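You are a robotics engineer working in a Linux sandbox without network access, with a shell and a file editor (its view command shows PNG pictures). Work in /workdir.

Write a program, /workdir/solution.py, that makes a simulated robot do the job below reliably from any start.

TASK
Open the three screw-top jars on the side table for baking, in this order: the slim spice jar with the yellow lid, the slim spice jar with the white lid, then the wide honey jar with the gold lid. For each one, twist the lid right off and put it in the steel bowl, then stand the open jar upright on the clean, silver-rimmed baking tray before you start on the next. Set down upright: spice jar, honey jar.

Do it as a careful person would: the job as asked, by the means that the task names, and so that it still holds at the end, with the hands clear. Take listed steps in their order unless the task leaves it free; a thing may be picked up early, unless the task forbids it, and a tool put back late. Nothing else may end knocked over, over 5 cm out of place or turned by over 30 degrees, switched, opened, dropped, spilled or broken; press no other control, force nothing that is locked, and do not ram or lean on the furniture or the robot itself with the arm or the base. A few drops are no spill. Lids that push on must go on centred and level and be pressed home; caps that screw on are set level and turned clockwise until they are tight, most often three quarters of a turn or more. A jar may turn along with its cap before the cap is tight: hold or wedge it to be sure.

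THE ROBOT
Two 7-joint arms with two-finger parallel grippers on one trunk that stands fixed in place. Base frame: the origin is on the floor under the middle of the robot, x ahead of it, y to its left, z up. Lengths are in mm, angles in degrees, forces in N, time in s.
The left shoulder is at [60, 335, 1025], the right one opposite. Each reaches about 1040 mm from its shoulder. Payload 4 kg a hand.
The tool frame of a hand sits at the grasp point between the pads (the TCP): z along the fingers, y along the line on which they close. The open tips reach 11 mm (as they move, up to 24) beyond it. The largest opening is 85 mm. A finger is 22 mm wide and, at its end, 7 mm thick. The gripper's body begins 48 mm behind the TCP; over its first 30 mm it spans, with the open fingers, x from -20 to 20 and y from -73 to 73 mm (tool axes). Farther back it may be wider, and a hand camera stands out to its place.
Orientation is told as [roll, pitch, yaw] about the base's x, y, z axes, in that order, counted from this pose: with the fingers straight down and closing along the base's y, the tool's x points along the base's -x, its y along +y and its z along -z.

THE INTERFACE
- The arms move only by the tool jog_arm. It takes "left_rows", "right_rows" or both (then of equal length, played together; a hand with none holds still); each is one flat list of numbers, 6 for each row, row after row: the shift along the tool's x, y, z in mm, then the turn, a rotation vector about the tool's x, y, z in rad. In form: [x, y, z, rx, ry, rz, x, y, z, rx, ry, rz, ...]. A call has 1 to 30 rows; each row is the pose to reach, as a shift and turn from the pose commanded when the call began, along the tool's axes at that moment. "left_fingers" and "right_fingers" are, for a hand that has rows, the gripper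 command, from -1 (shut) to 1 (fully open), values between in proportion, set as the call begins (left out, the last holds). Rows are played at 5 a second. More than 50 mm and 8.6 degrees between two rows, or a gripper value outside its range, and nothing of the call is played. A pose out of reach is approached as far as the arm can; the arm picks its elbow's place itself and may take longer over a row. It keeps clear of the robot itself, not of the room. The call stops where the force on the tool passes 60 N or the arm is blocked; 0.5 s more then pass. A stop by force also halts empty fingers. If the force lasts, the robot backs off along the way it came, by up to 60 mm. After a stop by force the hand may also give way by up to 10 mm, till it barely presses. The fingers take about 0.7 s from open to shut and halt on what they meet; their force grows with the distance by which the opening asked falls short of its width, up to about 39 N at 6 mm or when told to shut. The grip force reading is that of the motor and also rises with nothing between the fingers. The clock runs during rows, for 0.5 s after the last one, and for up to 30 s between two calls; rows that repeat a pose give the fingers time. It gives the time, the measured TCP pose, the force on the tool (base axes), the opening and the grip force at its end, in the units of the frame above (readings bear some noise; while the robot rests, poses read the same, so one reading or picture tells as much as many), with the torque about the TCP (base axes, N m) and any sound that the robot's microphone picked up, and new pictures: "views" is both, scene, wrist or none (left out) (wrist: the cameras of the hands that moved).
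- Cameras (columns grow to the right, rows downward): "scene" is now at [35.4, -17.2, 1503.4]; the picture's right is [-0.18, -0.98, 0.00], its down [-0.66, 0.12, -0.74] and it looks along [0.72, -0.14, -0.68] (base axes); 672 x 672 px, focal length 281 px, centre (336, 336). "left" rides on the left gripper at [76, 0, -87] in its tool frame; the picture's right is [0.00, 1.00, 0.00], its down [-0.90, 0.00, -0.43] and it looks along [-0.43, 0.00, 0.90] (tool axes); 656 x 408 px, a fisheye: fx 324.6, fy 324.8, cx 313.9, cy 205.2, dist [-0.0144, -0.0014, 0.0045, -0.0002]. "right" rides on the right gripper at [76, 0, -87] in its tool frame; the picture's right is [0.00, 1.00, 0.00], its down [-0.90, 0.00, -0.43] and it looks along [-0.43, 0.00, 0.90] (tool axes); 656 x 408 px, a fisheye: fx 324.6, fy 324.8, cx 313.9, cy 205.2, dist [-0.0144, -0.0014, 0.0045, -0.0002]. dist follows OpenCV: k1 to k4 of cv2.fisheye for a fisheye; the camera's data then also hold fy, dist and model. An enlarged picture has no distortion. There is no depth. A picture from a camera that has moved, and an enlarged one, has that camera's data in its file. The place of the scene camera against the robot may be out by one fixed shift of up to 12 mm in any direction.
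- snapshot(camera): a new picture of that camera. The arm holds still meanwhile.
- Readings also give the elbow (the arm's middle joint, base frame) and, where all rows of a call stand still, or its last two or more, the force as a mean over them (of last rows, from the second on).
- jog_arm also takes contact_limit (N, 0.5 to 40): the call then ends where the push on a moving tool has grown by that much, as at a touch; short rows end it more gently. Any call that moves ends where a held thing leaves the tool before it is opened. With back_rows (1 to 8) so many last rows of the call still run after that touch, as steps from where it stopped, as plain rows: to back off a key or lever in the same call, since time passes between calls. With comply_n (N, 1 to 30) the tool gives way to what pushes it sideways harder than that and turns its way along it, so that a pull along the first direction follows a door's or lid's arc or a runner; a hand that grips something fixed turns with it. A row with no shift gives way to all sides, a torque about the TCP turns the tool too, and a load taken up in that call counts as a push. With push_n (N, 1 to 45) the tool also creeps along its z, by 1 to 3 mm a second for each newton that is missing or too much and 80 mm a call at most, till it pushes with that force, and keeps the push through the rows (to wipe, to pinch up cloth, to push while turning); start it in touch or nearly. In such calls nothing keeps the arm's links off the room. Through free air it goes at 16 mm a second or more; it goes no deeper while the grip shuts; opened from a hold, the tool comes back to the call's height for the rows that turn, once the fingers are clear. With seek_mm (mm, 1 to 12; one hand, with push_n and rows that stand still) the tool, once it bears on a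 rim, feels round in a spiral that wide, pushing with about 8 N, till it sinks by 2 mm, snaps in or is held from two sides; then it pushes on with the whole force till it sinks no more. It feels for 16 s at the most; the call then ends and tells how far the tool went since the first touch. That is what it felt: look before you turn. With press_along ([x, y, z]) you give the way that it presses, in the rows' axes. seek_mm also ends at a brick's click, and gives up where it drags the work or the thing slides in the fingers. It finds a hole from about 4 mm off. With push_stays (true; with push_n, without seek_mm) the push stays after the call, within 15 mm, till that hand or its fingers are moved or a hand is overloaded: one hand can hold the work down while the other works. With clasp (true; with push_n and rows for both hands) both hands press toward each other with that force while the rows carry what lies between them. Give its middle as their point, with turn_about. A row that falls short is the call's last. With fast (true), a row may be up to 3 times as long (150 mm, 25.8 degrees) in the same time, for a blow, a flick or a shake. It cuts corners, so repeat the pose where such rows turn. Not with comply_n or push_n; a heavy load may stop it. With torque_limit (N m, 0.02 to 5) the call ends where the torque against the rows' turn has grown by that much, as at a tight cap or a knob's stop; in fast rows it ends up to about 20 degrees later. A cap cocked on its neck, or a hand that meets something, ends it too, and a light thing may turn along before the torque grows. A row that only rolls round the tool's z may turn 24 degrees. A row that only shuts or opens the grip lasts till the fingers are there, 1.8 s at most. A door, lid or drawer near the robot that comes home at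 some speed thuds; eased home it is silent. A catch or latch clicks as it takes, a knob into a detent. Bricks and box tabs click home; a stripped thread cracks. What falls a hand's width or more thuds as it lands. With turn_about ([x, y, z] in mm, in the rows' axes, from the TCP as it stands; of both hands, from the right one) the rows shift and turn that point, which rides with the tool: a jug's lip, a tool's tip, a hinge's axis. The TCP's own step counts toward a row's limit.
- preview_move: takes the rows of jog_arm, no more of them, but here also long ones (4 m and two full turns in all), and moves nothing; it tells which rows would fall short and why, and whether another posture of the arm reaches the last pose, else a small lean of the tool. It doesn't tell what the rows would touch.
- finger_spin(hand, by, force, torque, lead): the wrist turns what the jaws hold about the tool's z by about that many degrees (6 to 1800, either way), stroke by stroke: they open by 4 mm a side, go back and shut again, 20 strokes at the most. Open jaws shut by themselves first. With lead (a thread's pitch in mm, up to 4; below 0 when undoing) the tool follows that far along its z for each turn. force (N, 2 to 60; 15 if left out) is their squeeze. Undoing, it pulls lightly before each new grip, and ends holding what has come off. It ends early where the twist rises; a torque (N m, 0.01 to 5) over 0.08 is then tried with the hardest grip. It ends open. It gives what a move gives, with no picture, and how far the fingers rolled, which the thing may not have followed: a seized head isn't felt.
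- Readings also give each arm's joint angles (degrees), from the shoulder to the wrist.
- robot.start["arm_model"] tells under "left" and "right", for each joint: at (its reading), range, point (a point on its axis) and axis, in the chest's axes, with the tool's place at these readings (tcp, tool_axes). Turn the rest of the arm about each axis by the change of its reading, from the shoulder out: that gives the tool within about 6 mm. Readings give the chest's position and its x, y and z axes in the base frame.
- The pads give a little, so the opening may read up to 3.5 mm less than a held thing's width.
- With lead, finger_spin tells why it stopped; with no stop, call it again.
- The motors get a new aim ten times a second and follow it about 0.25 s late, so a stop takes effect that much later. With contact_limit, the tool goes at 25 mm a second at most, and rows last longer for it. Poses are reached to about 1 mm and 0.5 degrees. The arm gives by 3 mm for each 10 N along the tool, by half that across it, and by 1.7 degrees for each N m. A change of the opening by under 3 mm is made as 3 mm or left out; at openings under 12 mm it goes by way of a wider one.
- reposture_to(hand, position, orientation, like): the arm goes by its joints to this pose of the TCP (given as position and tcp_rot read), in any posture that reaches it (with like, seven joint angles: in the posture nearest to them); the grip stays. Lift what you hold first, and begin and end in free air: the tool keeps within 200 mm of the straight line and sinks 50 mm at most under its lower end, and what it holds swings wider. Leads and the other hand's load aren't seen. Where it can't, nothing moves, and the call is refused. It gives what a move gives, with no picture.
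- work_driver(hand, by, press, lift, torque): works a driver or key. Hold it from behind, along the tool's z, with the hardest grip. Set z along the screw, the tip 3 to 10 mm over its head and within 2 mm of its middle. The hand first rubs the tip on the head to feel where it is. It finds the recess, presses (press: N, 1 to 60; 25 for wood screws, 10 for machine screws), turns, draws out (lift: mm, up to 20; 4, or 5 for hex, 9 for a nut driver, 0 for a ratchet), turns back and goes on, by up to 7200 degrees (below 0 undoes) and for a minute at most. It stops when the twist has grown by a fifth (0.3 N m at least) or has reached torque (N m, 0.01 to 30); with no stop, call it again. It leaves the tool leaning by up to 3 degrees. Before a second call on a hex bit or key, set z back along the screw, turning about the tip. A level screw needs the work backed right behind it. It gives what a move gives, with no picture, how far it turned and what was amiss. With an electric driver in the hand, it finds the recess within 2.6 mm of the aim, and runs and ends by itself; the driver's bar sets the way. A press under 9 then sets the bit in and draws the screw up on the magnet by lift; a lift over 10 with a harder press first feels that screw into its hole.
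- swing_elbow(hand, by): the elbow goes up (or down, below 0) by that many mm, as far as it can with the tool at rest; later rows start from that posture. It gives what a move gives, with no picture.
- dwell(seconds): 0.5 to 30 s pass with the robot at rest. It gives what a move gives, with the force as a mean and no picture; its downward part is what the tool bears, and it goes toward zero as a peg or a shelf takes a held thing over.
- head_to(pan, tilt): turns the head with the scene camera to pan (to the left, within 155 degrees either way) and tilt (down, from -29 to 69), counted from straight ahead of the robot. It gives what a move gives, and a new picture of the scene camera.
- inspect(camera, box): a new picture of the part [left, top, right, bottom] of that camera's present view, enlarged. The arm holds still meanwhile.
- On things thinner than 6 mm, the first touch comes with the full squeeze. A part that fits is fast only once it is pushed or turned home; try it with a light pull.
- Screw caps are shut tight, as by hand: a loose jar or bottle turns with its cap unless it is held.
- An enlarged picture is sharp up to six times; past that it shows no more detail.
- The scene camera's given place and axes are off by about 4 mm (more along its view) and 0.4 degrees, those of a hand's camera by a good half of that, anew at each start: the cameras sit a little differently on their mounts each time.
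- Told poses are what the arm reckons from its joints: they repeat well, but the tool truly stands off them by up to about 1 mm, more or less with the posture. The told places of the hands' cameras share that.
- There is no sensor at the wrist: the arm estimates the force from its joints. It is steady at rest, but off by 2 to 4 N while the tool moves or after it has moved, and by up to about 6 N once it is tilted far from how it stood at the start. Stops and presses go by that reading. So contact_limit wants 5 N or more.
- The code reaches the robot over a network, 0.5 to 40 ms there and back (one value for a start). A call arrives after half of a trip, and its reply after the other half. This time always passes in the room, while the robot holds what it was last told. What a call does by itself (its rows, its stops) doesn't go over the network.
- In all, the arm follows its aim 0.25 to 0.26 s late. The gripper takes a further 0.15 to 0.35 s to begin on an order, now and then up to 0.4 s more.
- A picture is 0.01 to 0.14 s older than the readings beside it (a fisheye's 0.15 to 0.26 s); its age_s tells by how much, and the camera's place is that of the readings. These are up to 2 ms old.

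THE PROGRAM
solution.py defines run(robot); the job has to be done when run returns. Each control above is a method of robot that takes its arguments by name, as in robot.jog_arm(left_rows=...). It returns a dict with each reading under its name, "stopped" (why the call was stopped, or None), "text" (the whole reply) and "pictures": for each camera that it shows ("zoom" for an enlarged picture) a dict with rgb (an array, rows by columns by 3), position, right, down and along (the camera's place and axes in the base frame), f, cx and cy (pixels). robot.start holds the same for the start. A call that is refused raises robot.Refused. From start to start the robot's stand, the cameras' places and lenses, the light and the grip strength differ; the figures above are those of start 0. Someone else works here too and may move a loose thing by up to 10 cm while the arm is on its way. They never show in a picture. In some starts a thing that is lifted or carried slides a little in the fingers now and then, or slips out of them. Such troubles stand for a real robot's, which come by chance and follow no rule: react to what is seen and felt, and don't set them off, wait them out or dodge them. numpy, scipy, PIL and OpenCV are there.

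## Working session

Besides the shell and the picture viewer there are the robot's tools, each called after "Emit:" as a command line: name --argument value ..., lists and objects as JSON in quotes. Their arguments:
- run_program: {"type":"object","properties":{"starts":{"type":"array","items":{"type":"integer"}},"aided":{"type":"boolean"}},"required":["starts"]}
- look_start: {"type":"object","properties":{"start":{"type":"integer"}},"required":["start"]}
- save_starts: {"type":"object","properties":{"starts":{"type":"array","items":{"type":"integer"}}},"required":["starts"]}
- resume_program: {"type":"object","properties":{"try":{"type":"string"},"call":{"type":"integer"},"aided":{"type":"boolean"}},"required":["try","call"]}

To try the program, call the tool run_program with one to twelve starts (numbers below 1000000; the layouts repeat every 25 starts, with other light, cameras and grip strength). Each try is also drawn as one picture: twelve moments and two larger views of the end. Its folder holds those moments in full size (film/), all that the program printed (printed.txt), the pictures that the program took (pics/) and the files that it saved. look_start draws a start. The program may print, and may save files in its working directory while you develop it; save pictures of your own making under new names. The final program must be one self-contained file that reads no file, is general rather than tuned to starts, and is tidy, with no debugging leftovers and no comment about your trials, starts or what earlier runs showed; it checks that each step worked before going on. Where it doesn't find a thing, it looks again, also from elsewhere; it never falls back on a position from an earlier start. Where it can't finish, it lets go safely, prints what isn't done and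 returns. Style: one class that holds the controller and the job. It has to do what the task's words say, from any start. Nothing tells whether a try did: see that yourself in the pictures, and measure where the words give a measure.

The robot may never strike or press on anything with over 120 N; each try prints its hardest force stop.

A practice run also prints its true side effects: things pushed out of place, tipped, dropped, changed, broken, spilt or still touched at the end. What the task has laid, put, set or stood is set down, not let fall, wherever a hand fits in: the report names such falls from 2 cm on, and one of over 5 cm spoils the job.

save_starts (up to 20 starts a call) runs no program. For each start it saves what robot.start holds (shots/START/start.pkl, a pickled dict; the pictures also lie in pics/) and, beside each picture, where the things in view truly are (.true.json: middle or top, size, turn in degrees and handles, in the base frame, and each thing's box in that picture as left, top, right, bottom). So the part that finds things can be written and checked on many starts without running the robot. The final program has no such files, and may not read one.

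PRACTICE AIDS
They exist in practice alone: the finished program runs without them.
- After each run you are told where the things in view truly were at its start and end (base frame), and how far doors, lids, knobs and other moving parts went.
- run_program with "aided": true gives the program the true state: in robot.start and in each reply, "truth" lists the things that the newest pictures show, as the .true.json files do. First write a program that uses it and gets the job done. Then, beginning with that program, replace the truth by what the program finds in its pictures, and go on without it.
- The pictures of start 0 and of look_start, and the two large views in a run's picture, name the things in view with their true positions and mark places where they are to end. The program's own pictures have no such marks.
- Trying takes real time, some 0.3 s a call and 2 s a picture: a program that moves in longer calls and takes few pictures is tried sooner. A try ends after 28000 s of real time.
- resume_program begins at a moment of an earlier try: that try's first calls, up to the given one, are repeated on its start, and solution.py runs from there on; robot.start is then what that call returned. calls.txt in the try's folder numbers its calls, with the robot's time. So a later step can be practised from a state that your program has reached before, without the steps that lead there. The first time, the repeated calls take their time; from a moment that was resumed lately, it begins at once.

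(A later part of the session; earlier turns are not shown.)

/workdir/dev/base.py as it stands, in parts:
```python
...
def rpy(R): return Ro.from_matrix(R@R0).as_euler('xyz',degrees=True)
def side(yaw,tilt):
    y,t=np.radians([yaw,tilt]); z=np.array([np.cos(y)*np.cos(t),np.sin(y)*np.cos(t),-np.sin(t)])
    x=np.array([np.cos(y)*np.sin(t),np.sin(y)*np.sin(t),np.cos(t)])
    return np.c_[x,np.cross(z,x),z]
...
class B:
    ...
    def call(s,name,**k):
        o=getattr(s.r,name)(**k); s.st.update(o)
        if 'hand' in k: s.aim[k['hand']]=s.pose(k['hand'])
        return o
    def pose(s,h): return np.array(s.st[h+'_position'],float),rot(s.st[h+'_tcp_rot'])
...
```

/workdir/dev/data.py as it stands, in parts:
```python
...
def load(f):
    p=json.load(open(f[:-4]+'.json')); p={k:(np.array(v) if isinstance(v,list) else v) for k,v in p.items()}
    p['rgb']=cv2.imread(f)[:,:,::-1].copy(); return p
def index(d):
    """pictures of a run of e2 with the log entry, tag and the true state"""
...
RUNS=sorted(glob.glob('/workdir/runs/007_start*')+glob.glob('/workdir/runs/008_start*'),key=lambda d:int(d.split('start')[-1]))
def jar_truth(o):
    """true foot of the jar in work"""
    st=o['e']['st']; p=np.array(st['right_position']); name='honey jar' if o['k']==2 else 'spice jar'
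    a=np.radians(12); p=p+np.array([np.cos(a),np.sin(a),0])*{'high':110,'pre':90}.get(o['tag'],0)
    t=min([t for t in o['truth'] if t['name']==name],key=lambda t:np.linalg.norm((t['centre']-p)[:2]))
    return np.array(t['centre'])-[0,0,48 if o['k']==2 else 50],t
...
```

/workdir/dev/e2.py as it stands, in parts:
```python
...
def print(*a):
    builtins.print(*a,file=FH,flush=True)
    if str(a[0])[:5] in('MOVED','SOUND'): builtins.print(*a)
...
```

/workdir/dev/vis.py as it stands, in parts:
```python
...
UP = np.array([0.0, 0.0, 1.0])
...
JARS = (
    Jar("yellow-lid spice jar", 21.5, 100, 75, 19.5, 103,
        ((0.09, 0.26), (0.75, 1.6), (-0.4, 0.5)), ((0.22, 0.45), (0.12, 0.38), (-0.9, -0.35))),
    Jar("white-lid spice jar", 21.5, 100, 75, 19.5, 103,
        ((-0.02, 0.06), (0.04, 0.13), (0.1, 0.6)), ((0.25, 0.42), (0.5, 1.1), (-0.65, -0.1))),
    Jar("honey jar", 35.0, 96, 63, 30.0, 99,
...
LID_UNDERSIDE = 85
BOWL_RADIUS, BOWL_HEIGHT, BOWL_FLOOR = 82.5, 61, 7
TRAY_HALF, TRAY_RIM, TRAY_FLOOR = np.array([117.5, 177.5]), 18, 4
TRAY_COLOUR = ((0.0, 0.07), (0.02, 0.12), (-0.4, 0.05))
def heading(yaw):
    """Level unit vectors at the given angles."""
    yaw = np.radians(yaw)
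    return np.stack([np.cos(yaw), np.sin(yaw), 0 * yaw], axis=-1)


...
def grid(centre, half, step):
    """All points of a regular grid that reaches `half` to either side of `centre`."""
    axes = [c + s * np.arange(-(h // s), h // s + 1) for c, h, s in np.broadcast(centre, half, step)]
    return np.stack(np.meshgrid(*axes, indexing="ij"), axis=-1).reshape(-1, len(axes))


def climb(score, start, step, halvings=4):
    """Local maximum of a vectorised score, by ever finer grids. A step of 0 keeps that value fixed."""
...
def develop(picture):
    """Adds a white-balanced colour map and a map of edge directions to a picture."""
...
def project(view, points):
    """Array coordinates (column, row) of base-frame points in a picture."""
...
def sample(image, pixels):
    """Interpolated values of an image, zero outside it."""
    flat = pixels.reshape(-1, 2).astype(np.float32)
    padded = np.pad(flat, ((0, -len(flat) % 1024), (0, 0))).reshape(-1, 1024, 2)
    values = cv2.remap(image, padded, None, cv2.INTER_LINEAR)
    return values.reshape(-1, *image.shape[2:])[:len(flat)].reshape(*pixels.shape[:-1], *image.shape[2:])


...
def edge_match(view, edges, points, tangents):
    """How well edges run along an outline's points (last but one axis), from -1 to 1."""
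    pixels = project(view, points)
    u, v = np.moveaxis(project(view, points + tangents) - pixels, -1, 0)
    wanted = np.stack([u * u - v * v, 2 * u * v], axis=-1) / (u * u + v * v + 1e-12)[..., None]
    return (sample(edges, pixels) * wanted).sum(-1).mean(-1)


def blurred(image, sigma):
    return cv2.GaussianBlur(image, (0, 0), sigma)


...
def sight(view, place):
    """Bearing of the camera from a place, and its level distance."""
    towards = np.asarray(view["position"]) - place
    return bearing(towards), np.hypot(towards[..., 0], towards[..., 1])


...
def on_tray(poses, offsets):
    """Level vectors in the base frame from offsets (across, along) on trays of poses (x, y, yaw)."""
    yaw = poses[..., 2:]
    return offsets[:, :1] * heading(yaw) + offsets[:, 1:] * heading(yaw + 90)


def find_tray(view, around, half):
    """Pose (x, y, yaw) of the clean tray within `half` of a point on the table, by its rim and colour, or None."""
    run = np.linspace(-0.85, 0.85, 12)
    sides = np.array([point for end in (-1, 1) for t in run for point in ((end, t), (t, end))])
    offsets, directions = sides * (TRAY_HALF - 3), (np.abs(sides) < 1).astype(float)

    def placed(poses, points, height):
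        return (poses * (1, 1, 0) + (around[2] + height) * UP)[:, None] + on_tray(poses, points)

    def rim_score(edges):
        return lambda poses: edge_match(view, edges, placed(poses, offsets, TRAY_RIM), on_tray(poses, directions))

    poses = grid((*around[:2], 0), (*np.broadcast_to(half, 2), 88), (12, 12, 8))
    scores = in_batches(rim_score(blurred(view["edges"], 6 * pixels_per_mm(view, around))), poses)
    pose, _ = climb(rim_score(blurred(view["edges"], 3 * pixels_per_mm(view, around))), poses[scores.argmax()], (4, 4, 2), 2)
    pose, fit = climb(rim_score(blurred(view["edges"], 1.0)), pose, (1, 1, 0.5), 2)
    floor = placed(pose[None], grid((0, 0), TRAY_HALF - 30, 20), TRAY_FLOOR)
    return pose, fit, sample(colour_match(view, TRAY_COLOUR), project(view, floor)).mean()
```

```bash
cd /workdir; python3 - <<'E'
s=open('dev/vis.py').read()
s=s.replace("np.array([117.5, 177.5]), 18, 4","np.array([132.0, 191.0]), 18, 4")
s=s.replace('''    offsets, directions = sides * (TRAY_HALF - 3), (np.abs(sides) < 1).astype(float)
''','''    directions = (np.abs(sides) < 1).astype(float)
''')
s=s.replace('''        return lambda poses: edge_match(view, edges, placed(poses, offsets, TRAY_RIM), on_tray(poses, directions))
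''','''        return lambda poses: np.mean([
            edge_match(view, edges, placed(poses, sides * half, height), on_tray(poses, directions))
            for half, height in ((TRAY_HALF, TRAY_RIM), (TRAY_HALF - 10, TRAY_FLOOR))], axis=0)
''')
s+='''

def measure_slide(jar, before, foot_before, after, foot_after):
    """How a held jar has moved since an earlier picture: (mm sunk, mm forward, degrees of tilt, likeness).

    The feet are where the jar stood then, and where it would be now had it stayed put in the fingers.
    """
    def skin(view, foot, moves):
        facing = sight(view, foot)[0]
        heights, angles = grid((58, facing), (40, 50), (1.5, 5)).T
        radii = np.interp(heights, (jar.fill + 3, LID_UNDERSIDE), (jar.radius, jar.lid_radius - 2))
        points = radii[:, None] * heading(angles) + (heights[:, None] - 50) * UP
        forward = heading(facing + 180)
        sunk, ahead, tilt = moves.T[:, :, None, None]
        swung = np.cross(np.cross(UP, forward), points) * np.radians(tilt)
        texture = sample(blurred(view["colour"], 1.5), project(view, foot + (50 - sunk) * UP + ahead * forward + points + swung))
        texture = (texture * (2, 1, 1)) - (texture * (2, 1, 1)).mean(1, keepdims=True)
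        texture = texture.reshape(len(moves), -1)
        return texture / (np.linalg.norm(texture, axis=1, keepdims=True) + 1e-6)

    reference = skin(before, foot_before, np.zeros((1, 3)))[0]
    moves = grid((20, 0, 0), (26, 6, 10), (2, 3, 5))
    best = moves[(skin(after, foot_after, moves) @ reference).argmax()]
    best, likeness = climb(lambda at: skin(after, foot_after, at) @ reference, best, (1, 1, 1.5), 1)
    return (*best, likeness)
'''
open('dev/vis.py','w').write(s)
E
cat > dev/t4.py <<'E'
from data import load,index,RUNS,jar_truth
from vis import *
import time
np.set_printoptions(precision=2,suppress=True,linewidth=200)
for d in RUNS:
    I=index(d)
    for k in range(3):
        a=[o for o in I if o['tag']=='opened' and o['k']==k][0]; b=[o for o in I if o['tag']=='carry' and o['k']==k][0]
        fa,ta=jar_truth(a); fb,tb=jar_truth(b)
        pa,pb=[np.array(o['e']['st']['right_position']) for o in(a,b)]
        exp=fa+pb-pa; t=time.time()
        r=measure_slide(JARS[k],develop(load(a['f'])),fa,develop(load(b['f'])),exp)
        print(d[-7:],k,'true',fb-exp,tb['tilt'],'got',np.array(r),round(time.time()-t,2))
E
cd dev; python3 t4.py > /tmp/a.txt & cd /workdir/dev; python3 t3.py | grep -A4 tray; wait; cat /tmp/a.txt
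```

```text
('tray', 'carry', 0) 18 
 min [-59.65 -53.36 -90.     0.18   0.29   0.36] 
 med [ 42.76 -24.76  12.     0.21   0.49   0.45] 
 max [80.14  6.65 33.5   0.31  0.6   0.76] 
 sd  [43.92 18.37 27.5   0.04  0.11  0.12]
('tray', 'carry', 1) 18 
 min [  43.1  -127.63  -16.75    0.18    0.41    0.37] 
 med [ 89.84 -76.18 -14.     0.22   0.54   0.44] 
 max [103.88 -61.63  26.75   0.24   0.59   0.65] 
 sd  [16.83 24.65 17.85  0.01  0.05  0.08]
('tray', 'carry', 2) 18 
 min [  88.92 -123.48  -12.      0.22    0.35    0.37] 
 med [ 106.75 -114.34   -6.5     0.27    0.47    0.42] 
 max [ 121.09 -104.26   -0.75    0.3     0.51    0.89] 
 sd  [8.97 5.23 3.19 0.02 0.04 0.13]
('tray', 'end', 2) 18 
 min [ -7.76 -12.06  -0.75   0.72   0.8    0.34] 
 med [ 4.07 -2.58 -0.25  0.82  0.82  0.38] 
 max [13.69  7.72  0.75  0.85  0.84  0.7 ] 
 sd  [5.75 5.89 0.33 0.03 0.01 0.11]
('tray', 'high', 0) 18 
 min [-11.15  -6.04  -1.     0.6    1.     0.36] 
 med [ 0.02 -0.73  0.    0.72  1.    0.43] 
 max [11.01  6.83  0.5   0.75  1.    0.78] 
 sd  [5.04 3.65 0.38 0.05 0.   0.15]
('tray', 'high', 1) 18 
 min [-7.06 -6.89 -1.25  0.62  0.94  0.34] 
 med [ 1.76 -1.21  0.    0.68  0.95  0.42] 
 max [13.71  2.8   0.5   0.72  0.95  0.68] 
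 sd  [4.57 2.52 0.38 0.03 0.   0.11]
('tray', 'high', 2) 18 
 min [-10.24  -7.06  -0.5    0.53   0.85   0.35] 
 med [-0.41  2.43  0.25  0.65  0.88  0.4 ] 
 max [12.12  6.13  0.5   0.7   0.89  0.76] 
 sd  [5.89 3.31 0.27 0.04 0.01 0.12]
('tray', 'zoom', -1) 18 
 min [ -8.5  -12.    -0.75   0.75   1.     1.68] 
 med [ 3.5  -2.5  -0.12  0.83  1.    1.97] 
 max [13.5   8.    0.75  0.87  1.    3.6 ] 
 sd  [5.84 5.94 0.36 0.03 0.   0.52]
_start1 0 true [ 0.6  0.4 -0.5] 0 got [ 1.  -1.   1.5  0.9] 1.44
_start1 1 true [-0.1 -0.4  0.1] 0 got [ 1.   -1.    1.5   0.93] 0.52
_start1 2 true [ 0.4  0.1 -0.3] 1 got [0.   0.   0.   0.87] 0.51
_start2 0 true [ 0.  -0.4  0.1] 0 got [2.   1.   2.   0.93] 0.81
_start2 1 true [-0.   0.3  0.5] 1 got [6.   2.   3.5  0.96] 0.84
_start2 2 true [0.5 0.4 0.3] 0 got [0.   0.   0.   0.86] 0.59
_start3 0 true [-0.8  0.7 -0.3] 0 got [0.   0.   0.   0.95] 0.54
_start3 1 true [-0.4  0.1  0.6] 0 got [1.   0.   1.5  0.96] 0.48
_start3 2 true [ 0.2 -0.2  0. ] 0 got [-1.    0.    0.    0.85] 0.51
_start4 0 true [-0.7 -0.8 -3.6] 1 got [ 5.   0.  -2.   0.9] 0.74
_start4 1 true [ 0.   0.4 -0.3] 1 got [3.   0.   2.   0.95] 0.61
_start4 2 true [-0.3  0.1 -4.7] 4 got [ 5.    0.   -3.5   0.88] 1.01
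_start5 0 true [-0.   0.   0.3] 0 got [0.   0.   0.   0.94] 0.45
_start5 1 true [-0.1 -0.5 -0.3] 0 got [-1.    0.    0.    0.97] 0.53
_start5 2 true [-0.5  0.5  0.4] 0 got [1.   0.   0.   0.82] 0.44
_start6 0 true [ 0.5 -0.3  0.3] 0 got [2.   0.   1.5  0.94] 0.53
_start6 1 true [0.4 0.1 0.5] 0 got [1.   0.   0.   0.93] 0.66
_start6 2 true [-0.4 -0.3 -5. ] 3 got [ 0.    0.   -2.    0.87] 0.47
_start7 0 true [-0.4  0.4  1. ] 0 got [-1.   -1.    0.    0.91] 0.47
_start7 1 true [-0.9 -0.4  0.6] 0 got [2.   0.   1.5  0.94] 0.61
_start7 2 true [0.6 0.4 0.3] 1 got [0.   0.   0.   0.93] 0.46
_start8 0 true [ 0.2 -1.   0.4] 0 got [2.   0.   1.5  0.95] 0.54
_start8 1 true [0.8 0.3 0.5] 0 got [2.   1.   2.   0.97] 0.66
_start8 2 true [ 0.6 -1.   0. ] 1 got [0.   0.   0.   0.88] 1.19
_start9 0 true [ 0.1 -0.4 -0.5] 0 got [-1.   -1.    0.    0.91] 0.48
_start9 1 true [-0.5 -0.2  0.4] 0 got [ 0.   -1.    1.5   0.94] 0.5
_start9 2 true [-0.6 -0.5  0. ] 0 got [1.   1.   0.   0.87] 0.69
start10 0 true [ -2.1  -0.8 -28.3] 6 got [44.   14.   -3.    0.53] 1.31
start10 1 true [-0.2 -0.3 -0.1] 0 got [-2.   -1.   -1.5   0.92] 0.63
start10 2 true [-0.3  0.  -3. ] 4 got [11.    3.   -1.5   0.87] 1.08
start11 0 true [ 0.2 -0.5 -0.5] 0 got [-1.    0.   -1.5   0.92] 0.91
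start11 1 true [-0.1  0.4  0.1] 0 got [3.   0.   3.   0.95] 0.66
start11 2 true [-0.5 -0.7  0. ] 0 got [0.   0.   0.   0.84] 0.5
start12 0 true [0.7 0.3 0. ] 0 got [2.   1.   1.5  0.95] 0.41
start12 1 true [-0.1 -0.1  0.4] 0 got [0.   0.   0.   0.97] 0.44
start12 2 true [ 0.  -0.5  0.5] 0 got [0.   0.   0.   0.88] 0.63
start13 0 true [ 0.1 -0.7 -0.7] 0 got [-1.    0.   -1.5   0.93] 0.58
start13 1 true [ 0.2  0.5 -0.4] 0 got [-1.    0.   -1.5   0.94] 0.5
start13 2 true [ 0.1  0.6 -0. ] 0 got [1.   0.   1.5  0.85] 0.54
start14 0 true [0.2 0.  0.4] 0 got [0.   0.   0.   0.92] 0.5
start14 1 true [0.1 0.4 0.2] 2 got [2.   0.   1.5  0.94] 0.53
start14 2 true [-0.1  0.5  0. ] 0 got [0.   0.   0.   0.85] 0.54
start15 0 true [ 0.9 -1.5 -0.2] 0 got [1.   0.   1.5  0.92] 0.98
start15 1 true [-0.2 -1.1  0.1] 0 got [-1.    0.   -1.5   0.94] 0.57
start15 2 true [-0.6 -0.7 -3.1] 4 got [ 4.   1.  -1.5  0.9] 0.82
start16 0 true [ 0.3 -0.4 -0.3] 0 got [1.  1.  0.  0.9] 0.74
start16 1 true [-0.3  0.  -0.3] 0 got [0.   0.   0.   0.94] 0.66
start16 2 true [ 0.1 -0.6  0.4] 1 got [0.   0.   0.   0.84] 0.46
start17 0 true [ 0.2 -0.3 -0.3] 0 got [-2.   -1.   -1.5   0.92] 0.53
start17 1 true [-0.2 -0.7  0. ] 0 got [1.   1.   0.   0.94] 1.22
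start17 2 true [0.5 0.9 0.6] 0 got [-1.    0.    0.    0.89] 0.85
start18 0 true [-0.4  0.3  0.5] 0 got [3.   1.   1.5  0.95] 0.64
start18 1 true [-0.8  0.7 -0.1] 0 got [1.   1.   0.   0.97] 0.56
start18 2 true [0.1 0.4 0.5] 0 got [0.   0.   0.   0.84] 0.83
```

```bash
cd /workdir; python3 - <<'E'
s=open('dev/vis.py').read()
s=s[:s.index('def measure_slide')]+'''def measure_slide(jar, before, foot_before, after, foot_after):
    """How far a held jar has sunk in the fingers since an earlier picture, or None where it no longer looks alike.

    The feet are where the jar stood then, and where it would be now had it stayed put in the fingers.
    """
    def skin(view, foot, sunk):
        heights, angles = grid((68, sight(view, foot)[0]), (32, 60), (1.5, 5)).T
        radii = np.interp(heights, (jar.fill + 3, LID_UNDERSIDE), (jar.radius, jar.lid_radius - 2))
        points = foot + radii[:, None] * heading(angles) + (heights - sunk[:, None])[..., None] * UP
        texture = sample(blurred(view["colour"], 3), project(view, points)) * (3, 1.5, 1)
        texture = (texture - texture.mean(1, keepdims=True)).reshape(len(sunk), -1)
        return texture / (np.linalg.norm(texture, axis=1, keepdims=True) + 1e-6)

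    sunk = np.arange(-8.0, 45.0)
    likeness = skin(after, foot_after, sunk) @ skin(before, foot_before, np.zeros(1))[0]
    return sunk[likeness.argmax()], likeness.max(), likeness[8]
'''
open('dev/vis.py','w').write(s)
E
cd dev; python3 t4.py
```

```text
_start1 0 true [ 0.6  0.4 -0.5] 0 got [1.   0.94 0.94] 0.14
_start1 1 true [-0.1 -0.4  0.1] 0 got [1.   0.96 0.96] 0.13
_start1 2 true [ 0.4  0.1 -0.3] 1 got [0.   0.91 0.91] 0.13
_start2 0 true [ 0.  -0.4  0.1] 0 got [0.   0.95 0.95] 0.13
_start2 1 true [-0.   0.3  0.5] 1 got [1.   0.97 0.97] 0.13
_start2 2 true [0.5 0.4 0.3] 0 got [0.   0.88 0.88] 0.13
_start3 0 true [-0.8  0.7 -0.3] 0 got [0.   0.97 0.97] 0.13
_start3 1 true [-0.4  0.1  0.6] 0 got [0.   0.98 0.98] 0.13
_start3 2 true [ 0.2 -0.2  0. ] 0 got [0.   0.89 0.89] 0.13
_start4 0 true [-0.7 -0.8 -3.6] 1 got [6.   0.93 0.79] 0.14
_start4 1 true [ 0.   0.4 -0.3] 1 got [1.   0.97 0.96] 0.14
_start4 2 true [-0.3  0.1 -4.7] 4 got [9.   0.86 0.58] 0.13
_start5 0 true [-0.   0.   0.3] 0 got [0.   0.97 0.97] 0.13
_start5 1 true [-0.1 -0.5 -0.3] 0 got [-1.    0.98  0.98] 0.13
_start5 2 true [-0.5  0.5  0.4] 0 got [1.   0.89 0.88] 0.13
_start6 0 true [ 0.5 -0.3  0.3] 0 got [0.   0.97 0.97] 0.18
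_start6 1 true [0.4 0.1 0.5] 0 got [1.   0.97 0.97] 0.13
_start6 2 true [-0.4 -0.3 -5. ] 3 got [3.   0.72 0.71] 0.13
_start7 0 true [-0.4  0.4  1. ] 0 got [0.   0.96 0.96] 0.12
_start7 1 true [-0.9 -0.4  0.6] 0 got [1.   0.96 0.96] 0.13
_start7 2 true [0.6 0.4 0.3] 1 got [0.   0.93 0.93] 0.13
_start8 0 true [ 0.2 -1.   0.4] 0 got [1.   0.97 0.97] 0.13
_start8 1 true [0.8 0.3 0.5] 0 got [-1.    0.98  0.97] 0.13
_start8 2 true [ 0.6 -1.   0. ] 1 got [0.   0.91 0.91] 0.13
_start9 0 true [ 0.1 -0.4 -0.5] 0 got [0.   0.95 0.95] 0.13
_start9 1 true [-0.5 -0.2  0.4] 0 got [0.   0.96 0.96] 0.13
_start9 2 true [-0.6 -0.5  0. ] 0 got [-1.    0.88  0.87] 0.13
start10 0 true [ -2.1  -0.8 -28.3] 6 got [25.    0.39  0.33] 0.13
start10 1 true [-0.2 -0.3 -0.1] 0 got [1.   0.95 0.95] 0.13
start10 2 true [-0.3  0.  -3. ] 4 got [4.   0.73 0.68] 0.13
start11 0 true [ 0.2 -0.5 -0.5] 0 got [0.   0.97 0.97] 0.12
start11 1 true [-0.1  0.4  0.1] 0 got [0.   0.97 0.97] 0.13
start11 2 true [-0.5 -0.7  0. ] 0 got [0.   0.89 0.89] 0.12
start12 0 true [0.7 0.3 0. ] 0 got [0.   0.96 0.96] 0.13
start12 1 true [-0.1 -0.1  0.4] 0 got [0.   0.98 0.98] 0.12
start12 2 true [ 0.  -0.5  0.5] 0 got [0.   0.91 0.91] 0.13
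start13 0 true [ 0.1 -0.7 -0.7] 0 got [0.   0.97 0.97] 0.13
start13 1 true [ 0.2  0.5 -0.4] 0 got [0.   0.96 0.96] 0.13
start13 2 true [ 0.1  0.6 -0. ] 0 got [0.   0.88 0.88] 0.12
start14 0 true [0.2 0.  0.4] 0 got [0.   0.96 0.96] 0.13
start14 1 true [0.1 0.4 0.2] 2 got [1.   0.97 0.97] 0.13
start14 2 true [-0.1  0.5  0. ] 0 got [0.   0.87 0.87] 0.13
start15 0 true [ 0.9 -1.5 -0.2] 0 got [0.   0.96 0.96] 0.13
start15 1 true [-0.2 -1.1  0.1] 0 got [0.   0.97 0.97] 0.18
start15 2 true [-0.6 -0.7 -3.1] 4 got [5.   0.78 0.69] 0.13
start16 0 true [ 0.3 -0.4 -0.3] 0 got [0.   0.96 0.96] 0.13
start16 1 true [-0.3  0.  -0.3] 0 got [0.   0.97 0.97] 0.17
start16 2 true [ 0.1 -0.6  0.4] 1 got [0.   0.86 0.86] 0.18
start17 0 true [ 0.2 -0.3 -0.3] 0 got [0.   0.96 0.96] 0.2
start17 1 true [-0.2 -0.7  0. ] 0 got [0.   0.97 0.97] 0.19
start17 2 true [0.5 0.9 0.6] 0 got [-1.   0.9  0.9] 0.19
start18 0 true [-0.4  0.3  0.5] 0 got [1.   0.97 0.97] 0.2
start18 1 true [-0.8  0.7 -0.1] 0 got [0.   0.98 0.98] 0.18
start18 2 true [0.1 0.4 0.5] 0 got [0.   0.89 0.89] 0.18
```

```bash
cd /workdir; python3 - <<'E'
import pickle,numpy as np
d=pickle.load(open('shots/0/start.pkl','rb'))
print(d['arm_model']['right']['range']); print(d['arm_model']['right']['point']); print(d.keys())
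E
grep -h -i -m3 preview runs/*/calls.txt runs/*/printed.txt | head; cat runs/008_start10/out.txt | sed -n 1,75p | cut -c1-220
```

```text
[[-175.0, 175.0], [-126.0, 126.0], [-175.0, 175.0], [2.0, 145.0], [-175.0, 175.0], [-117.0, 117.0], [-175.0, 175.0]]
[[60.0, -330.0, -128.4], [56.6, -334.1, 0.0], [153.4, -423.5, 164.1], [251.0, -504.2, 332.2], [393.8, -353.0, 317.3], [467.9, -277.9, 307.7], [467.7, -277.6, 140.2]]
dict_keys(['stopped', 'text', 'time_s', 'left_position', 'left_tcp_rot', 'left_contact_force', 'left_torque', 'left_width', 'left_finger_force', 'left_joint angles', 'left_elbow', 'right_position', 'right_tcp_rot', 'right_contact_force', 'right_torque', 'right_width', 'right_finger_force', 'right_joint angles', 'right_elbow', 'chest position', 'chest axes', 'head pan, tilt', 'pictures', 'arm_model'])
       t=8.6 left p=[560.0, 399.5, 999.5] r=[0.2, 0.0, 180.0] F=[-0.8, -1.1, 0.4] T=[0.17, -0.19, 0.06] w=85.3 ff=0.0 q=[-25.  32. -30.  76.  16.  76.  -4.] el=[ 256.  430. 1384.] stop=None
       t=16.6 right p=[619.8, -329.8, 899.9] r=[0.5, 70.0, -169.6] F=[0.2, -1.2, -1.7] T=[-0.11, -0.26, 0.4] w=85.3 ff=0.1 q=[-33.  51. -31. 138.  12. -68.  26.] el=[ 330. -513. 1290.] stop=None
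high   t=21.1 right p=[511.4, 76.5, 851.1] r=[-0.6, 77.7, -168.5] F=[0.0, -1.3, -2.0] T=[-0.02, -0.31, 0.38] w=85.3 ff=0.1 q=[  39.   70.  -37.  117.  -42. -103.   24.] el=[ 371.  -87. 1172.] stop=None
pre    t=22.4 right p=[533.0, 81.5, 740.1] r=[-0.1, 78.3, -168.0] F=[-1.4, -0.6, -1.2] T=[-0.15, -0.34, 0.2] w=85.3 ff=0.1 q=[  41.   84.  -29.  106.  -34. -102.   20.] el=[ 381.  -62. 1070.] stop=None
       t=23.9 right p=[555.6, 87.0, 736.4] r=[-0.1, 78.2, -168.0] F=[-0.3, -1.5, -2.6] T=[0.12, -0.6, 0.53] w=85.3 ff=0.1 q=[ 39.  84. -29. 102. -32. -98.  21.] el=[ 388.  -71. 1071.] stop=None
at     t=25.6 right p=[620.3, 99.4, 735.2] r=[-0.3, 77.8, -168.3] F=[-1.2, -2.2, -1.9] T=[-0.09, -0.49, 0.49] w=85.3 ff=0.0 q=[ 36.  83. -27.  94. -30. -88.  26.] el=[ 402.  -91. 1077.] stop=None
grip   t=27.7 right p=[620.1, 99.5, 735.4] r=[-0.2, 77.8, -168.1] F=[-1.2, -1.9, -2.4] T=[-0.09, -0.56, 0.45] w=41.6 ff=36.6 q=[ 36.  83. -27.  94. -30. -88.  26.] el=[ 402.  -91. 1077.] stop=None
over   t=30.0 left p=[620.8, 100.0, 859.5] r=[-0.3, -0.2, -167.8] F=[-0.3, 0.5, -0.3] T=[-0.08, -0.09, 0.06] w=59.2 ff=0.0 q=[ 12.  52. -22.  64.  18.  68. -46.] el=[ 382.  265. 1287.] stop=None
       t=31.9 left p=[619.6, 100.9, 826.4] r=[0.0, 0.1, 146.8] F=[-0.1, -2.0, 1.3] T=[0.39, -0.07, 0.21] w=59.2 ff=0.1 stop=None
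       t=33.4 left p=[620.2, 100.6, 800.4] r=[0.0, 0.1, 146.9] F=[-0.1, -1.4, -0.5] T=[0.15, 0.0, 0.13] w=59.2 ff=0.0 stop=None
grip   t=35.2 left p=[620.0, 100.2, 800.9] r=[0.1, 0.1, 146.9] F=[1.1, -0.6, -0.3] T=[0.01, 0.22, 0.14] w=38.9 ff=36.5 stop=None
turn   t=38.1 left p=[620.2, 100.5, 801.9] r=[0.1, 0.0, -122.9] F=[0.2, 0.4, 0.8] T=[-0.11, 0.14, 0.18] w=38.9 ff=36.2 stop=None
       t=38.1 right p=[620.1, 99.7, 735.4] r=[-0.2, 77.8, -168.1] F=[-0.5, -1.5, -2.6] T=[-0.08, -0.57, 0.44] w=41.6 ff=36.5 stop=None
grip   t=39.4 left p=[620.2, 100.5, 801.9] r=[0.1, 0.0, -122.9] F=[0.1, 0.5, 0.9] T=[-0.13, 0.15, 0.2] w=52.7 ff=0.1 stop=None
back   t=42.1 left p=[620.4, 99.8, 802.4] r=[-0.2, 0.1, 147.1] F=[-0.4, -1.1, -0.2] T=[0.12, 0.04, 0.09] w=52.7 ff=0.0 stop=None
grip   t=43.8 left p=[620.4, 99.9, 802.6] r=[-0.1, 0.1, 147.0] F=[-0.4, -1.0, -0.5] T=[0.15, 0.02, 0.14] w=38.9 ff=36.1 stop=None
turn   t=46.7 left p=[620.4, 99.7, 803.6] r=[-0.3, 0.2, -123.1] F=[0.7, 1.9, -1.6] T=[0.26, 0.13, 0.1] w=38.9 ff=35.9 stop=None
       t=46.7 right p=[620.2, 99.0, 735.4] r=[-1.0, 77.8, -168.9] F=[-0.9, -3.4, -1.7] T=[-0.03, -0.43, 0.32] w=41.6 ff=36.3 stop=None
pull   t=47.6 left p=[620.3, 100.6, 806.0] r=[-0.1, 0.2, -123.1] F=[1.4, 2.6, -6.8] T=[0.14, -0.14, 0.14] w=38.9 ff=36.3 stop=None
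       t=47.6 right p=[620.0, 99.9, 737.7] r=[-0.6, 78.0, -168.5] F=[-1.7, -5.0, 1.1] T=[-0.07, -0.53, 0.49] w=41.6 ff=36.3 stop=None
     [('spice jar', [620.0, 100.0, 742.0], 180.0, 0), ('lid', [620.0, 100.0, 789.0], 0.0, 0)]
relax  t=48.3 left p=[620.4, 100.0, 803.8] r=[-0.1, 0.1, -123.1] F=[-0.9, 3.1, -2.3] T=[0.11, -0.17, 0.12] w=38.9 ff=36.2 stop=None
grip   t=49.4 left p=[620.4, 99.9, 803.9] r=[-0.1, 0.1, -123.1] F=[-1.5, -0.6, -1.7] T=[0.16, -0.2, 0.11] w=52.7 ff=0.1 stop=None
back   t=52.1 left p=[619.2, 99.9, 802.0] r=[-0.1, 0.1, 147.1] F=[0.5, -0.6, 0.1] T=[0.07, -0.01, 0.03] w=52.7 ff=0.0 stop=None
grip   t=53.8 left p=[620.1, 100.0, 803.3] r=[-0.2, 0.2, 147.0] F=[0.5, -0.1, -0.9] T=[0.03, -0.08, -0.02] w=38.9 ff=36.5 stop=None
turn   t=56.7 left p=[620.1, 100.1, 804.1] r=[-0.1, 0.2, -123.0] F=[0.9, 0.5, -0.9] T=[0.1, 0.12, 0.1] w=38.9 ff=37.0 stop=None
       t=56.7 right p=[619.8, 99.7, 735.3] r=[-0.3, 77.8, -168.2] F=[1.2, -3.2, -2.3] T=[-0.02, -0.41, 0.51] w=41.6 ff=36.2 stop=None
pull   t=57.6 left p=[620.2, 100.2, 806.5] r=[-0.1, 0.3, -123.1] F=[1.4, 1.8, -6.3] T=[0.1, -0.1, 0.01] w=38.9 ff=36.4 stop=None
       t=57.6 right p=[620.3, 99.7, 737.7] r=[-0.8, 78.1, -168.7] F=[-1.3, -3.9, 0.5] T=[0.04, -0.6, 0.39] w=41.6 ff=36.5 stop=None
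     [('spice jar', [620.0, 100.0, 742.0], 180.0, 0), ('lid', [620.0, 100.0, 790.0], 90.0, 0)]
relax  t=58.3 left p=[619.9, 99.9, 804.3] r=[0.0, 0.2, -123.1] F=[1.4, 0.1, -2.5] T=[0.23, 0.0, 0.09] w=38.9 ff=36.9 stop=None
grip   t=59.4 left p=[619.8, 100.0, 804.4] r=[0.2, -0.2, -123.1] F=[-0.2, 0.0, -1.2] T=[-0.06, -0.02, 0.17] w=52.7 ff=0.1 stop=None
back   t=62.1 left p=[620.3, 100.1, 804.0] r=[-0.1, -0.3, 146.9] F=[1.6, 0.2, -0.3] T=[-0.06, 0.13, 0.05] w=52.7 ff=0.1 stop=None
grip   t=63.3 left p=[620.0, 100.0, 803.4] r=[-0.4, 0.1, 147.0] F=[1.5, 1.3, -0.4] T=[-0.26, 0.07, 0.12] w=38.9 ff=36.3 stop=None
turn   t=66.2 left p=[620.3, 99.9, 804.8] r=[0.0, 0.0, -122.7] F=[-0.5, 0.8, -1.4] T=[-0.01, -0.11, 0.18] w=38.9 ff=36.6 stop=None
       t=66.2 right p=[619.9, 99.8, 735.5] r=[-0.3, 77.8, -168.3] F=[-0.8, -1.4, -3.3] T=[-0.02, -0.52, 0.26] w=41.6 ff=36.0 stop=None
pull   t=67.1 left p=[620.2, 99.8, 809.9] r=[0.1, 0.0, -122.8] F=[0.1, 0.5, -0.9] T=[-0.09, -0.02, 0.14] w=38.9 ff=37.1 stop=None
       t=67.1 right p=[619.9, 99.8, 735.5] r=[-0.2, 77.8, -168.2] F=[-0.8, -1.3, -3.2] T=[-0.05, -0.52, 0.25] w=41.6 ff=36.9 stop=None
     [('spice jar', [620.0, 100.0, 740.0], 180.0, 0), ('lid', [620.0, 99.0, 794.0], 180.0, 0)]
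lift   t=68.6 left p=[620.0, 99.7, 835.3] r=[0.1, 0.0, -122.8] F=[-0.1, 0.8, -0.3] T=[-0.11, -0.09, 0.07] w=38.9 ff=37.1 stop=None
       t=68.6 right p=[619.9, 99.8, 735.5] r=[-0.2, 77.8, -168.2] F=[-0.7, -1.5, -3.3] T=[-0.02, -0.54, 0.27] w=41.6 ff=36.5 stop=None
bowl   t=70.8 left p=[599.3, 279.4, 860.8] r=[-0.2, 0.1, 179.9] F=[-0.4, -0.4, -1.5] T=[0.11, -0.2, 0.06] w=38.9 ff=36.7 q=[ -9.  44. -27.  81.  22.  60. -21.] el=[ 348.  384. 1327.] stop=None
     [('lid', [599.0, 279.0, 845.0], 122.0, 0), ('steel bowl', [620.0, 280.0, 720.0], 180.0, 0)]
       t=71.7 left p=[598.7, 267.7, 812.9] r=[-0.3, 0.1, -180.0] F=[-1.5, -0.2, -2.1] T=[0.03, -0.21, 0.19] w=38.9 ff=36.6 q=[ -7.  48. -24.  83.  23.  54. -24.] el=[ 368.  374. 1308.] stop=None
       t=72.6 left p=[599.1, 267.7, 748.1] r=[0.2, -0.3, -179.9] F=[1.2, -1.1, 0.5] T=[0.05, 0.11, 0.1] w=38.9 ff=36.7 q=[ -7.  54. -23.  85.  26.  47. -26.] el=[ 397.  376. 1272.] stop=None
set    t=75.0 left p=[598.8, 268.7, 722.4] r=[0.2, 0.1, -179.9] F=[-0.2, -0.2, 0.0] T=[-0.08, -0.05, 0.14] w=38.9 ff=36.4 q=[ -6.  56. -22.  86.  27.  43. -27.] el=[ 407.  373. 1259.] stop=stopped in row 8 (left hand): t
grip   t=76.2 left p=[598.8, 268.7, 722.4] r=[0.2, 0.1, -179.9] F=[-0.1, -0.3, -0.5] T=[-0.1, -0.04, 0.16] w=47.7 ff=0.0 q=[ -6.  56. -22.  86.  27.  43. -27.] el=[ 407.  373. 1259.] stop=None
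       t=77.5 left p=[598.1, 268.1, 792.3] r=[0.2, 0.1, -179.9] F=[1.3, -1.0, -2.1] T=[0.06, 0.18, 0.19] w=48.1 ff=0.0 q=[ -7.  50. -24.  84.  24.  51. -24.] el=[ 376.  376. 1298.] stop=None
       t=78.8 left p=[599.8, 310.2, 901.0] r=[-0.2, -0.1, 180.0] F=[-0.1, 0.0, -1.3] T=[0.02, 0.08, 0.11] w=48.1 ff=0.0 q=[-13.  42. -28.  78.  20.  65. -17.] el=[ 329.  400. 1341.] stop=None
     [('lid', [598.0, 268.0, 706.0], 123.0, 0), ('steel bowl', [620.0, 280.0, 720.0], -180.0, 0)]
lift   t=80.4 right p=[619.6, 99.5, 777.5] r=[-0.3, 77.8, -168.2] F=[0.0, -1.6, -5.1] T=[0.05, -0.47, 0.36] w=41.2 ff=36.9 q=[ 35.  78. -28.  98. -32. -87.  27.] el=[ 399.  -98. 1117.] stop=None
carry  t=83.2 right p=[881.0, 149.6, 778.8] r=[0.2, 78.0, -168.0] F=[-0.9, -1.5, -4.5] T=[-0.07, -0.55, 0.32] w=41.2 ff=36.3 q=[ 32.  91. -24.  38. -36. -41.  50.] el=[ 421. -113. 1021.] stop=None
     [('spice jar', [879.0, 149.0, 755.0], 177.0, 6)]
set    t=84.9 right p=[880.3, 150.0, 769.1] r=[-0.4, 78.4, -168.6] F=[-0.8, -1.6, -1.4] T=[0.16, -0.19, 0.36] w=41.2 ff=35.8 q=[ 32.  92. -23.  37. -35. -41.  48.] el=[ 419. -111. 1011.] stop=stopped in row 6 (right hand
grip   t=86.4 right p=[880.4, 149.7, 769.0] r=[-0.4, 78.4, -168.6] F=[-0.4, -2.0, -1.9] T=[0.13, -0.17, 0.38] w=85.3 ff=0.0 q=[ 32.  92. -23.  37. -35. -41.  48.] el=[ 419. -111. 1011.] stop=None
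       t=87.8 right p=[823.0, 137.3, 791.7] r=[-0.5, 78.4, -168.5] F=[-0.1, -1.2, -1.9] T=[0.01, -0.26, 0.57] w=85.3 ff=0.1 q=[ 31.  83. -23.  59. -31. -53.  40.] el=[ 421. -120. 1077.] stop=None
       t=89.1 right p=[784.2, 129.3, 900.1] r=[0.1, 78.1, -167.9] F=[-0.7, -2.8, -2.3] T=[0.05, -0.23, 0.53] w=85.3 ff=0.0 q=[ 30.  68. -26.  74. -37. -57.  44.] el=[ 402. -143. 1183.] stop=None
high   t=91.4 right p=[512.0, -52.4, 852.0] r=[-0.1, 78.3, -168.1] F=[-0.3, -0.6, -2.0] T=[-0.21, -0.42, 0.31] w=85.3 ff=0.1 q=[  34.   69.  -24.  136.  -36. -110.    6.] el=[ 388. -115. 1178.] stop=None
pre    t=92.8 right p=[532.2, -49.1, 738.7] r=[-0.4, 78.0, -168.5] F=[-0.7, -2.3, -2.6] T=[-0.05, -0.44, 0.43] w=85.3 ff=0.0 q=[  42.   83.  -10.  124.  -34. -105.   -6.] el=[ 374.  -56. 1080.] stop=None
       t=93.6 right p=[556.6, -43.8, 735.8] r=[-0.5, 77.8, -168.7] F=[-0.7, -3.0, -2.0] T=[0.05, -0.37, 0.64] w=85.3 ff=0.1 q=[  41.   81.   -8.  121.  -32. -101.   -4.] el=[ 379.  -64. 1089.] stop=None
at     t=95.3 right p=[619.9, -29.0, 736.3] r=[1.6, 77.9, -166.1] F=[-1.1, -1.4, -2.4] T=[-0.1, -0.49, 0.26] w=85.3 ff=0.0 q=[ 38.  78.  -5. 112. -27. -90.  -0.] el=[ 389.  -82. 1109.] stop=None
grip   t=97.5 right p=[619.9, -29.1, 736.6] r=[1.3, 77.8, -166.4] F=[-1.2, -1.2, -2.3] T=[-0.12, -0.49, 0.2] w=41.6 ff=36.8 q=[ 38.  78.  -5. 112. -27. -90.  -0.] el=[ 390.  -82. 1109.] stop=None
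over   t=100.0 left p=[619.3, -30.0, 860.0] r=[0.0, 0.1, -168.3] F=[0.6, -0.9, -0.4] T=[0.14, 0.09, 0.13] w=58.8 ff=0.0 q=[ 26.  60. -21.  44.  19.  78. -52.] el=[ 390.  175. 1235.] stop=None
       t=102.0 left p=[619.9, -29.1, 826.1] r=[0.1, 0.0, 147.3] F=[-0.8, 0.2, 0.0] T=[-0.14, -0.12, 0.17] w=58.8 ff=0.0 stop=None
       t=103.5 left p=[619.9, -28.8, 801.5] r=[0.0, -0.1, 146.8] F=[0.7, -0.1, -0.7] T=[0.02, -0.02, 0.16] w=58.8 ff=0.0 stop=None
grip   t=105.4 left p=[620.1, -28.6, 801.9] r=[0.0, 0.0, 146.8] F=[0.8, -0.1, -0.5] T=[0.03, -0.02, 0.18] w=38.9 ff=36.8 stop=None
turn   t=108.3 left p=[620.1, -28.4, 803.0] r=[-0.1, -0.2, -123.0] F=[0.1, -0.3, 0.3] T=[0.17, 0.03, 0.08] w=38.9 ff=36.5 stop=None
       t=108.3 right p=[619.7, -29.4, 736.6] r=[1.0, 77.9, -166.7] F=[-0.9, -2.1, -2.3] T=[-0.08, -0.53, 0.16] w=41.6 ff=36.2 stop=None
grip   t=109.4 left p=[620.0, -28.9, 803.1] r=[-0.1, -0.2, -123.0] F=[0.9, -1.4, 0.1] T=[0.2, 0.12, 0.1] w=52.7 ff=0.0 stop=None
back   t=112.1 left p=[621.1, -28.9, 801.9] r=[-0.3, 0.1, 146.7] F=[0.7, 0.5, -1.4] T=[-0.02, -0.03, 0.14] w=52.7 ff=0.1 stop=None
grip   t=114.0 left p=[620.1, -28.9, 802.1] r=[-0.3, -0.1, 146.8] F=[-0.1, 0.4, -1.6] T=[0.08, -0.12, 0.13] w=38.9 ff=36.1 stop=None
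turn   t=116.9 left p=[620.1, -28.7, 803.1] r=[-0.2, 0.0, -123.1] F=[-1.2, 1.3, 0.8] T=[-0.02, 0.04, 0.05] w=38.9 ff=36.7 stop=None
       t=116.9 right p=[619.9, -29.3, 736.6] r=[1.2, 78.1, -166.5] F=[-0.6, -2.5, -0.8] T=[-0.03, -0.46, 0.26] w=41.6 ff=36.0 stop=None
pull   t=117.8 left p=[619.9, -28.4, 805.6] r=[-0.1, 0.2, -123.1] F=[1.3, 2.1, -6.8] T=[-0.08, -0.05, 0.07] w=38.9 ff=36.8 stop=None
       t=117.8 right p=[619.7, -29.1, 739.3] r=[1.0, 78.3, -166.7] F=[-1.7, -3.3, 2.0] T=[-0.08, -0.48, 0.3] w=41.6 ff=36.3 stop=None
```

```bash
cd /workdir; cat > dev/e3.py <<'E'
def run(robot):
    b=B(robot); F=open('out.txt','w')
    b.call('reposture_to',hand='left',position=[560,400,1000],orientation=[0,0,180],like=[0,35,0,75,0,70,-40])
    b.call('reposture_to',hand='right',position=[620,-330,900],orientation=[float(x) for x in rpy(side(10,20))],like=[-20,60,-20,130,0,-80,20])
    p0,R0_=b.pose('right')
    def prev(x,y,yaw):
        R=side(yaw,12); a=np.array([np.cos(np.radians(yaw)),np.sin(np.radians(yaw)),0]); rows=[]
        for back,z in ((110,850),(90,740),(0,736)):
            rows+=list(R0_.T@(np.r_[x,y,z]-back*a-p0))+list(Ro.from_matrix(R0_.T@R).as_rotvec())
        return robot.preview_move(right_rows=[float(v) for v in rows])
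    o=prev(620,100,12); print(o.keys()); print(o['text']); print(prev(450,-100,0)['text'])
    for x in (520,570,620,720):
        for y in (200,100,-30,-160,-300):
            for yaw in (-24,-6,12,30,48,66):
                print(x,y,yaw,prev(x,y,yaw)['text'].replace('\n',' | '),file=F,flush=True)
E
cat dev/base.py dev/e3.py > solution.py
```

```text
(no output)
```

Emit:
run_program --starts '[1]' --aided true

```text
start 1: the program ran to its end; ended at 21 s after 124 calls; force stops 0; side effects: none; picture: runs/009_start1/film.png
truly, at the start (base frame, mm): spice jar middle [620.0, 100.0, 740.0], turned 180.0 degrees; baking tray top [900.0, 50.0, 694.0], turned -90.0 degrees; spice jar middle [620.0, -30.0, 740.0], turned 180.0 degrees; honey jar middle [620.0, -160.0, 738.0], turned 180.0 degrees; lid middle [620.0, -160.0, 782.0], turned 180.0 degrees; lid middle [620.0, 100.0, 784.0], turned 180.0 degrees; lid middle [620.0, -30.0, 784.0], turned 180.0 degrees; steel bowl middle [620.0, 280.0, 720.0], turned 180.0 degrees
truly, at the end (base frame, mm): spice jar middle [620.0, 100.0, 740.0], turned 180.0 degrees; baking tray top [900.0, 50.0, 694.0], turned -90.0 degrees; spice jar middle [620.0, -30.0, 740.0], turned 180.0 degrees; honey jar middle [620.0, -160.0, 738.0], turned 180.0 degrees; lid middle [620.0, -160.0, 782.0], turned 180.0 degrees; steel bowl middle [620.0, 280.0, 720.0], turned 180.0 degrees; lid middle [620.0, -30.0, 784.0], turned 180.0 degrees; lid middle [620.0, 100.0, 784.0], turned 180.0 degrees; floured tray middle [897.0, -514.0, 707.0], turned 180.0 degrees; cooling rack middle [820.0, 550.0, 699.0], turned -92.0 degrees
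dict_keys(['stopped', 'text', 'every row is in reach', 'truth', 'pictures'])
every row is in reach
right hand would fall short: row 1, 2, 3 (row 1: joint 4 at its end (1 is at the shoulder); short by 319.0 mm and 12.0 degrees; another posture of the arm reaches the last pose)
```

```bash
cd /workdir; python3 - <<'E'
import re,collections
T=collections.defaultdict(list); why=collections.Counter()
for l in open('runs/009_start1/out.txt'):
    x,y,yaw,t=l.split(' ',3)
    m=re.search(r'short: row ([\d, ]+) \(row \d: ([^;]*);',t)
    T[(int(x),int(y))].append('ok' if 'every row' in t else (m.group(1).replace(', ','')+':'+m.group(2)[:14] if m else t[:30]))
for k,v in T.items(): print(k,' '.join(f'{s:19s}' for s in v))
E
grep -v every runs/009_start1/out.txt | cut -c1-250 | shuf -n 8 --random-source=solution.py
```

```text
(520, 200) 12:the arm would    ok                  ok                  1:joint 4 at its    ok                  ok                 
(520, 100) ok                  ok                  123:joint 4 at its  12:joint 4 at its   1:joint 4 at its    ok                 
(520, -30) ok                  123:joint 4 at its  123:joint 4 at its  123:joint 4 at its  12:joint 4 at its   ok                 
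(520, -160) 123:joint 4 at its  123:joint 4 at its  123:joint 4 at its  123:joint 4 at its  ok                  ok                 
(520, -300) 123:joint 4 at its  123:joint 4 at its  123:joint 4 at its  12:joint 4 at its   ok                  ok                 
(570, 200) ok                  ok                  ok                  ok                  ok                  ok                 
(570, 100) ok                  ok                  ok                  ok                  ok                  ok                 
(570, -30) ok                  1:joint 4 at its    12:joint 4 at its   12:joint 4 at its   ok                  ok                 
(570, -160) ok                  123:joint 4 at its  12:joint 4 at its   12:joint 4 at its   ok                  ok                 
(570, -300) 123:joint 4 at its  123:joint 4 at its  12:joint 4 at its   ok                  ok                  ok                 
(620, 200) 23:joint 4 at its   ok                  ok                  ok                  ok                  ok                 
(620, 100) ok                  ok                  ok                  ok                  ok                  ok                 
(620, -30) ok                  ok                  ok                  ok                  ok                  ok                 
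(620, -160) ok                  1:joint 4 at its    12:joint 4 at its   ok                  ok                  ok                 
(620, -300) ok                  12:joint 4 at its   12:joint 4 at its   ok                  ok                  ok                 
(720, 200) 123:joint 4 at its  ok                  ok                  ok                  ok                  ok                 
(720, 100) ok                  ok                  ok                  ok                  ok                  ok                 
(720, -30) ok                  ok                  ok                  ok                  ok                  ok                 
(720, -160) ok                  ok                  ok                  ok                  ok                  ok                 
(720, -300) ok                  ok                  ok                  ok                  ok                  ok                 
520 100 30 right hand would fall short: row 1, 2 (row 1: joint 4 at its end (1 is at the shoulder); short by 336.0 mm and 17.0 degrees; another posture of the arm reaches the last pose)
520 -160 -6 right hand would fall short: row 1, 2, 3 (row 1: joint 4 at its end (1 is at the shoulder); short by 235.0 mm and 15.0 degrees; another posture of the arm reaches the last pose)
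520 -30 30 right hand would fall short: row 1, 2, 3 (row 1: joint 4 at its end (1 is at the shoulder); short by 248.0 mm and 16.0 degrees; another posture of the arm reaches the last pose)
520 -300 -24 right hand would fall short: row 1, 2, 3 (row 1: joint 4 at its end (1 is at the shoulder); short by 184.0 mm and 29.0 degrees; another posture of the arm reaches the last pose)
520 -30 -6 right hand would fall short: row 1, 2, 3 (row 1: joint 4 at its end (1 is at the shoulder); short by 315.0 mm and 14.0 degrees; another posture of the arm reaches the last pose)
720 200 -24 right hand would fall short: row 1, 2, 3 (row 1: joint 4 at its end (1 is at the shoulder); short by 20.0 mm and 1.0 degrees; no clear posture reaches the last pose from here; it does with the tool turned by [6.0, -3.0, 29.0] degrees abou
620 -160 -6 right hand would fall short: row 1 (row 1: joint 4 at its end (1 is at the shoulder); short by 120.0 mm and 10.0 degrees; another posture of the arm reaches the last pose)
520 100 48 right hand would fall short: row 1 (row 1: joint 4 at its end (1 is at the shoulder); short by 266.0 mm and 26.0 degrees; another posture of the arm reaches the last pose)
```

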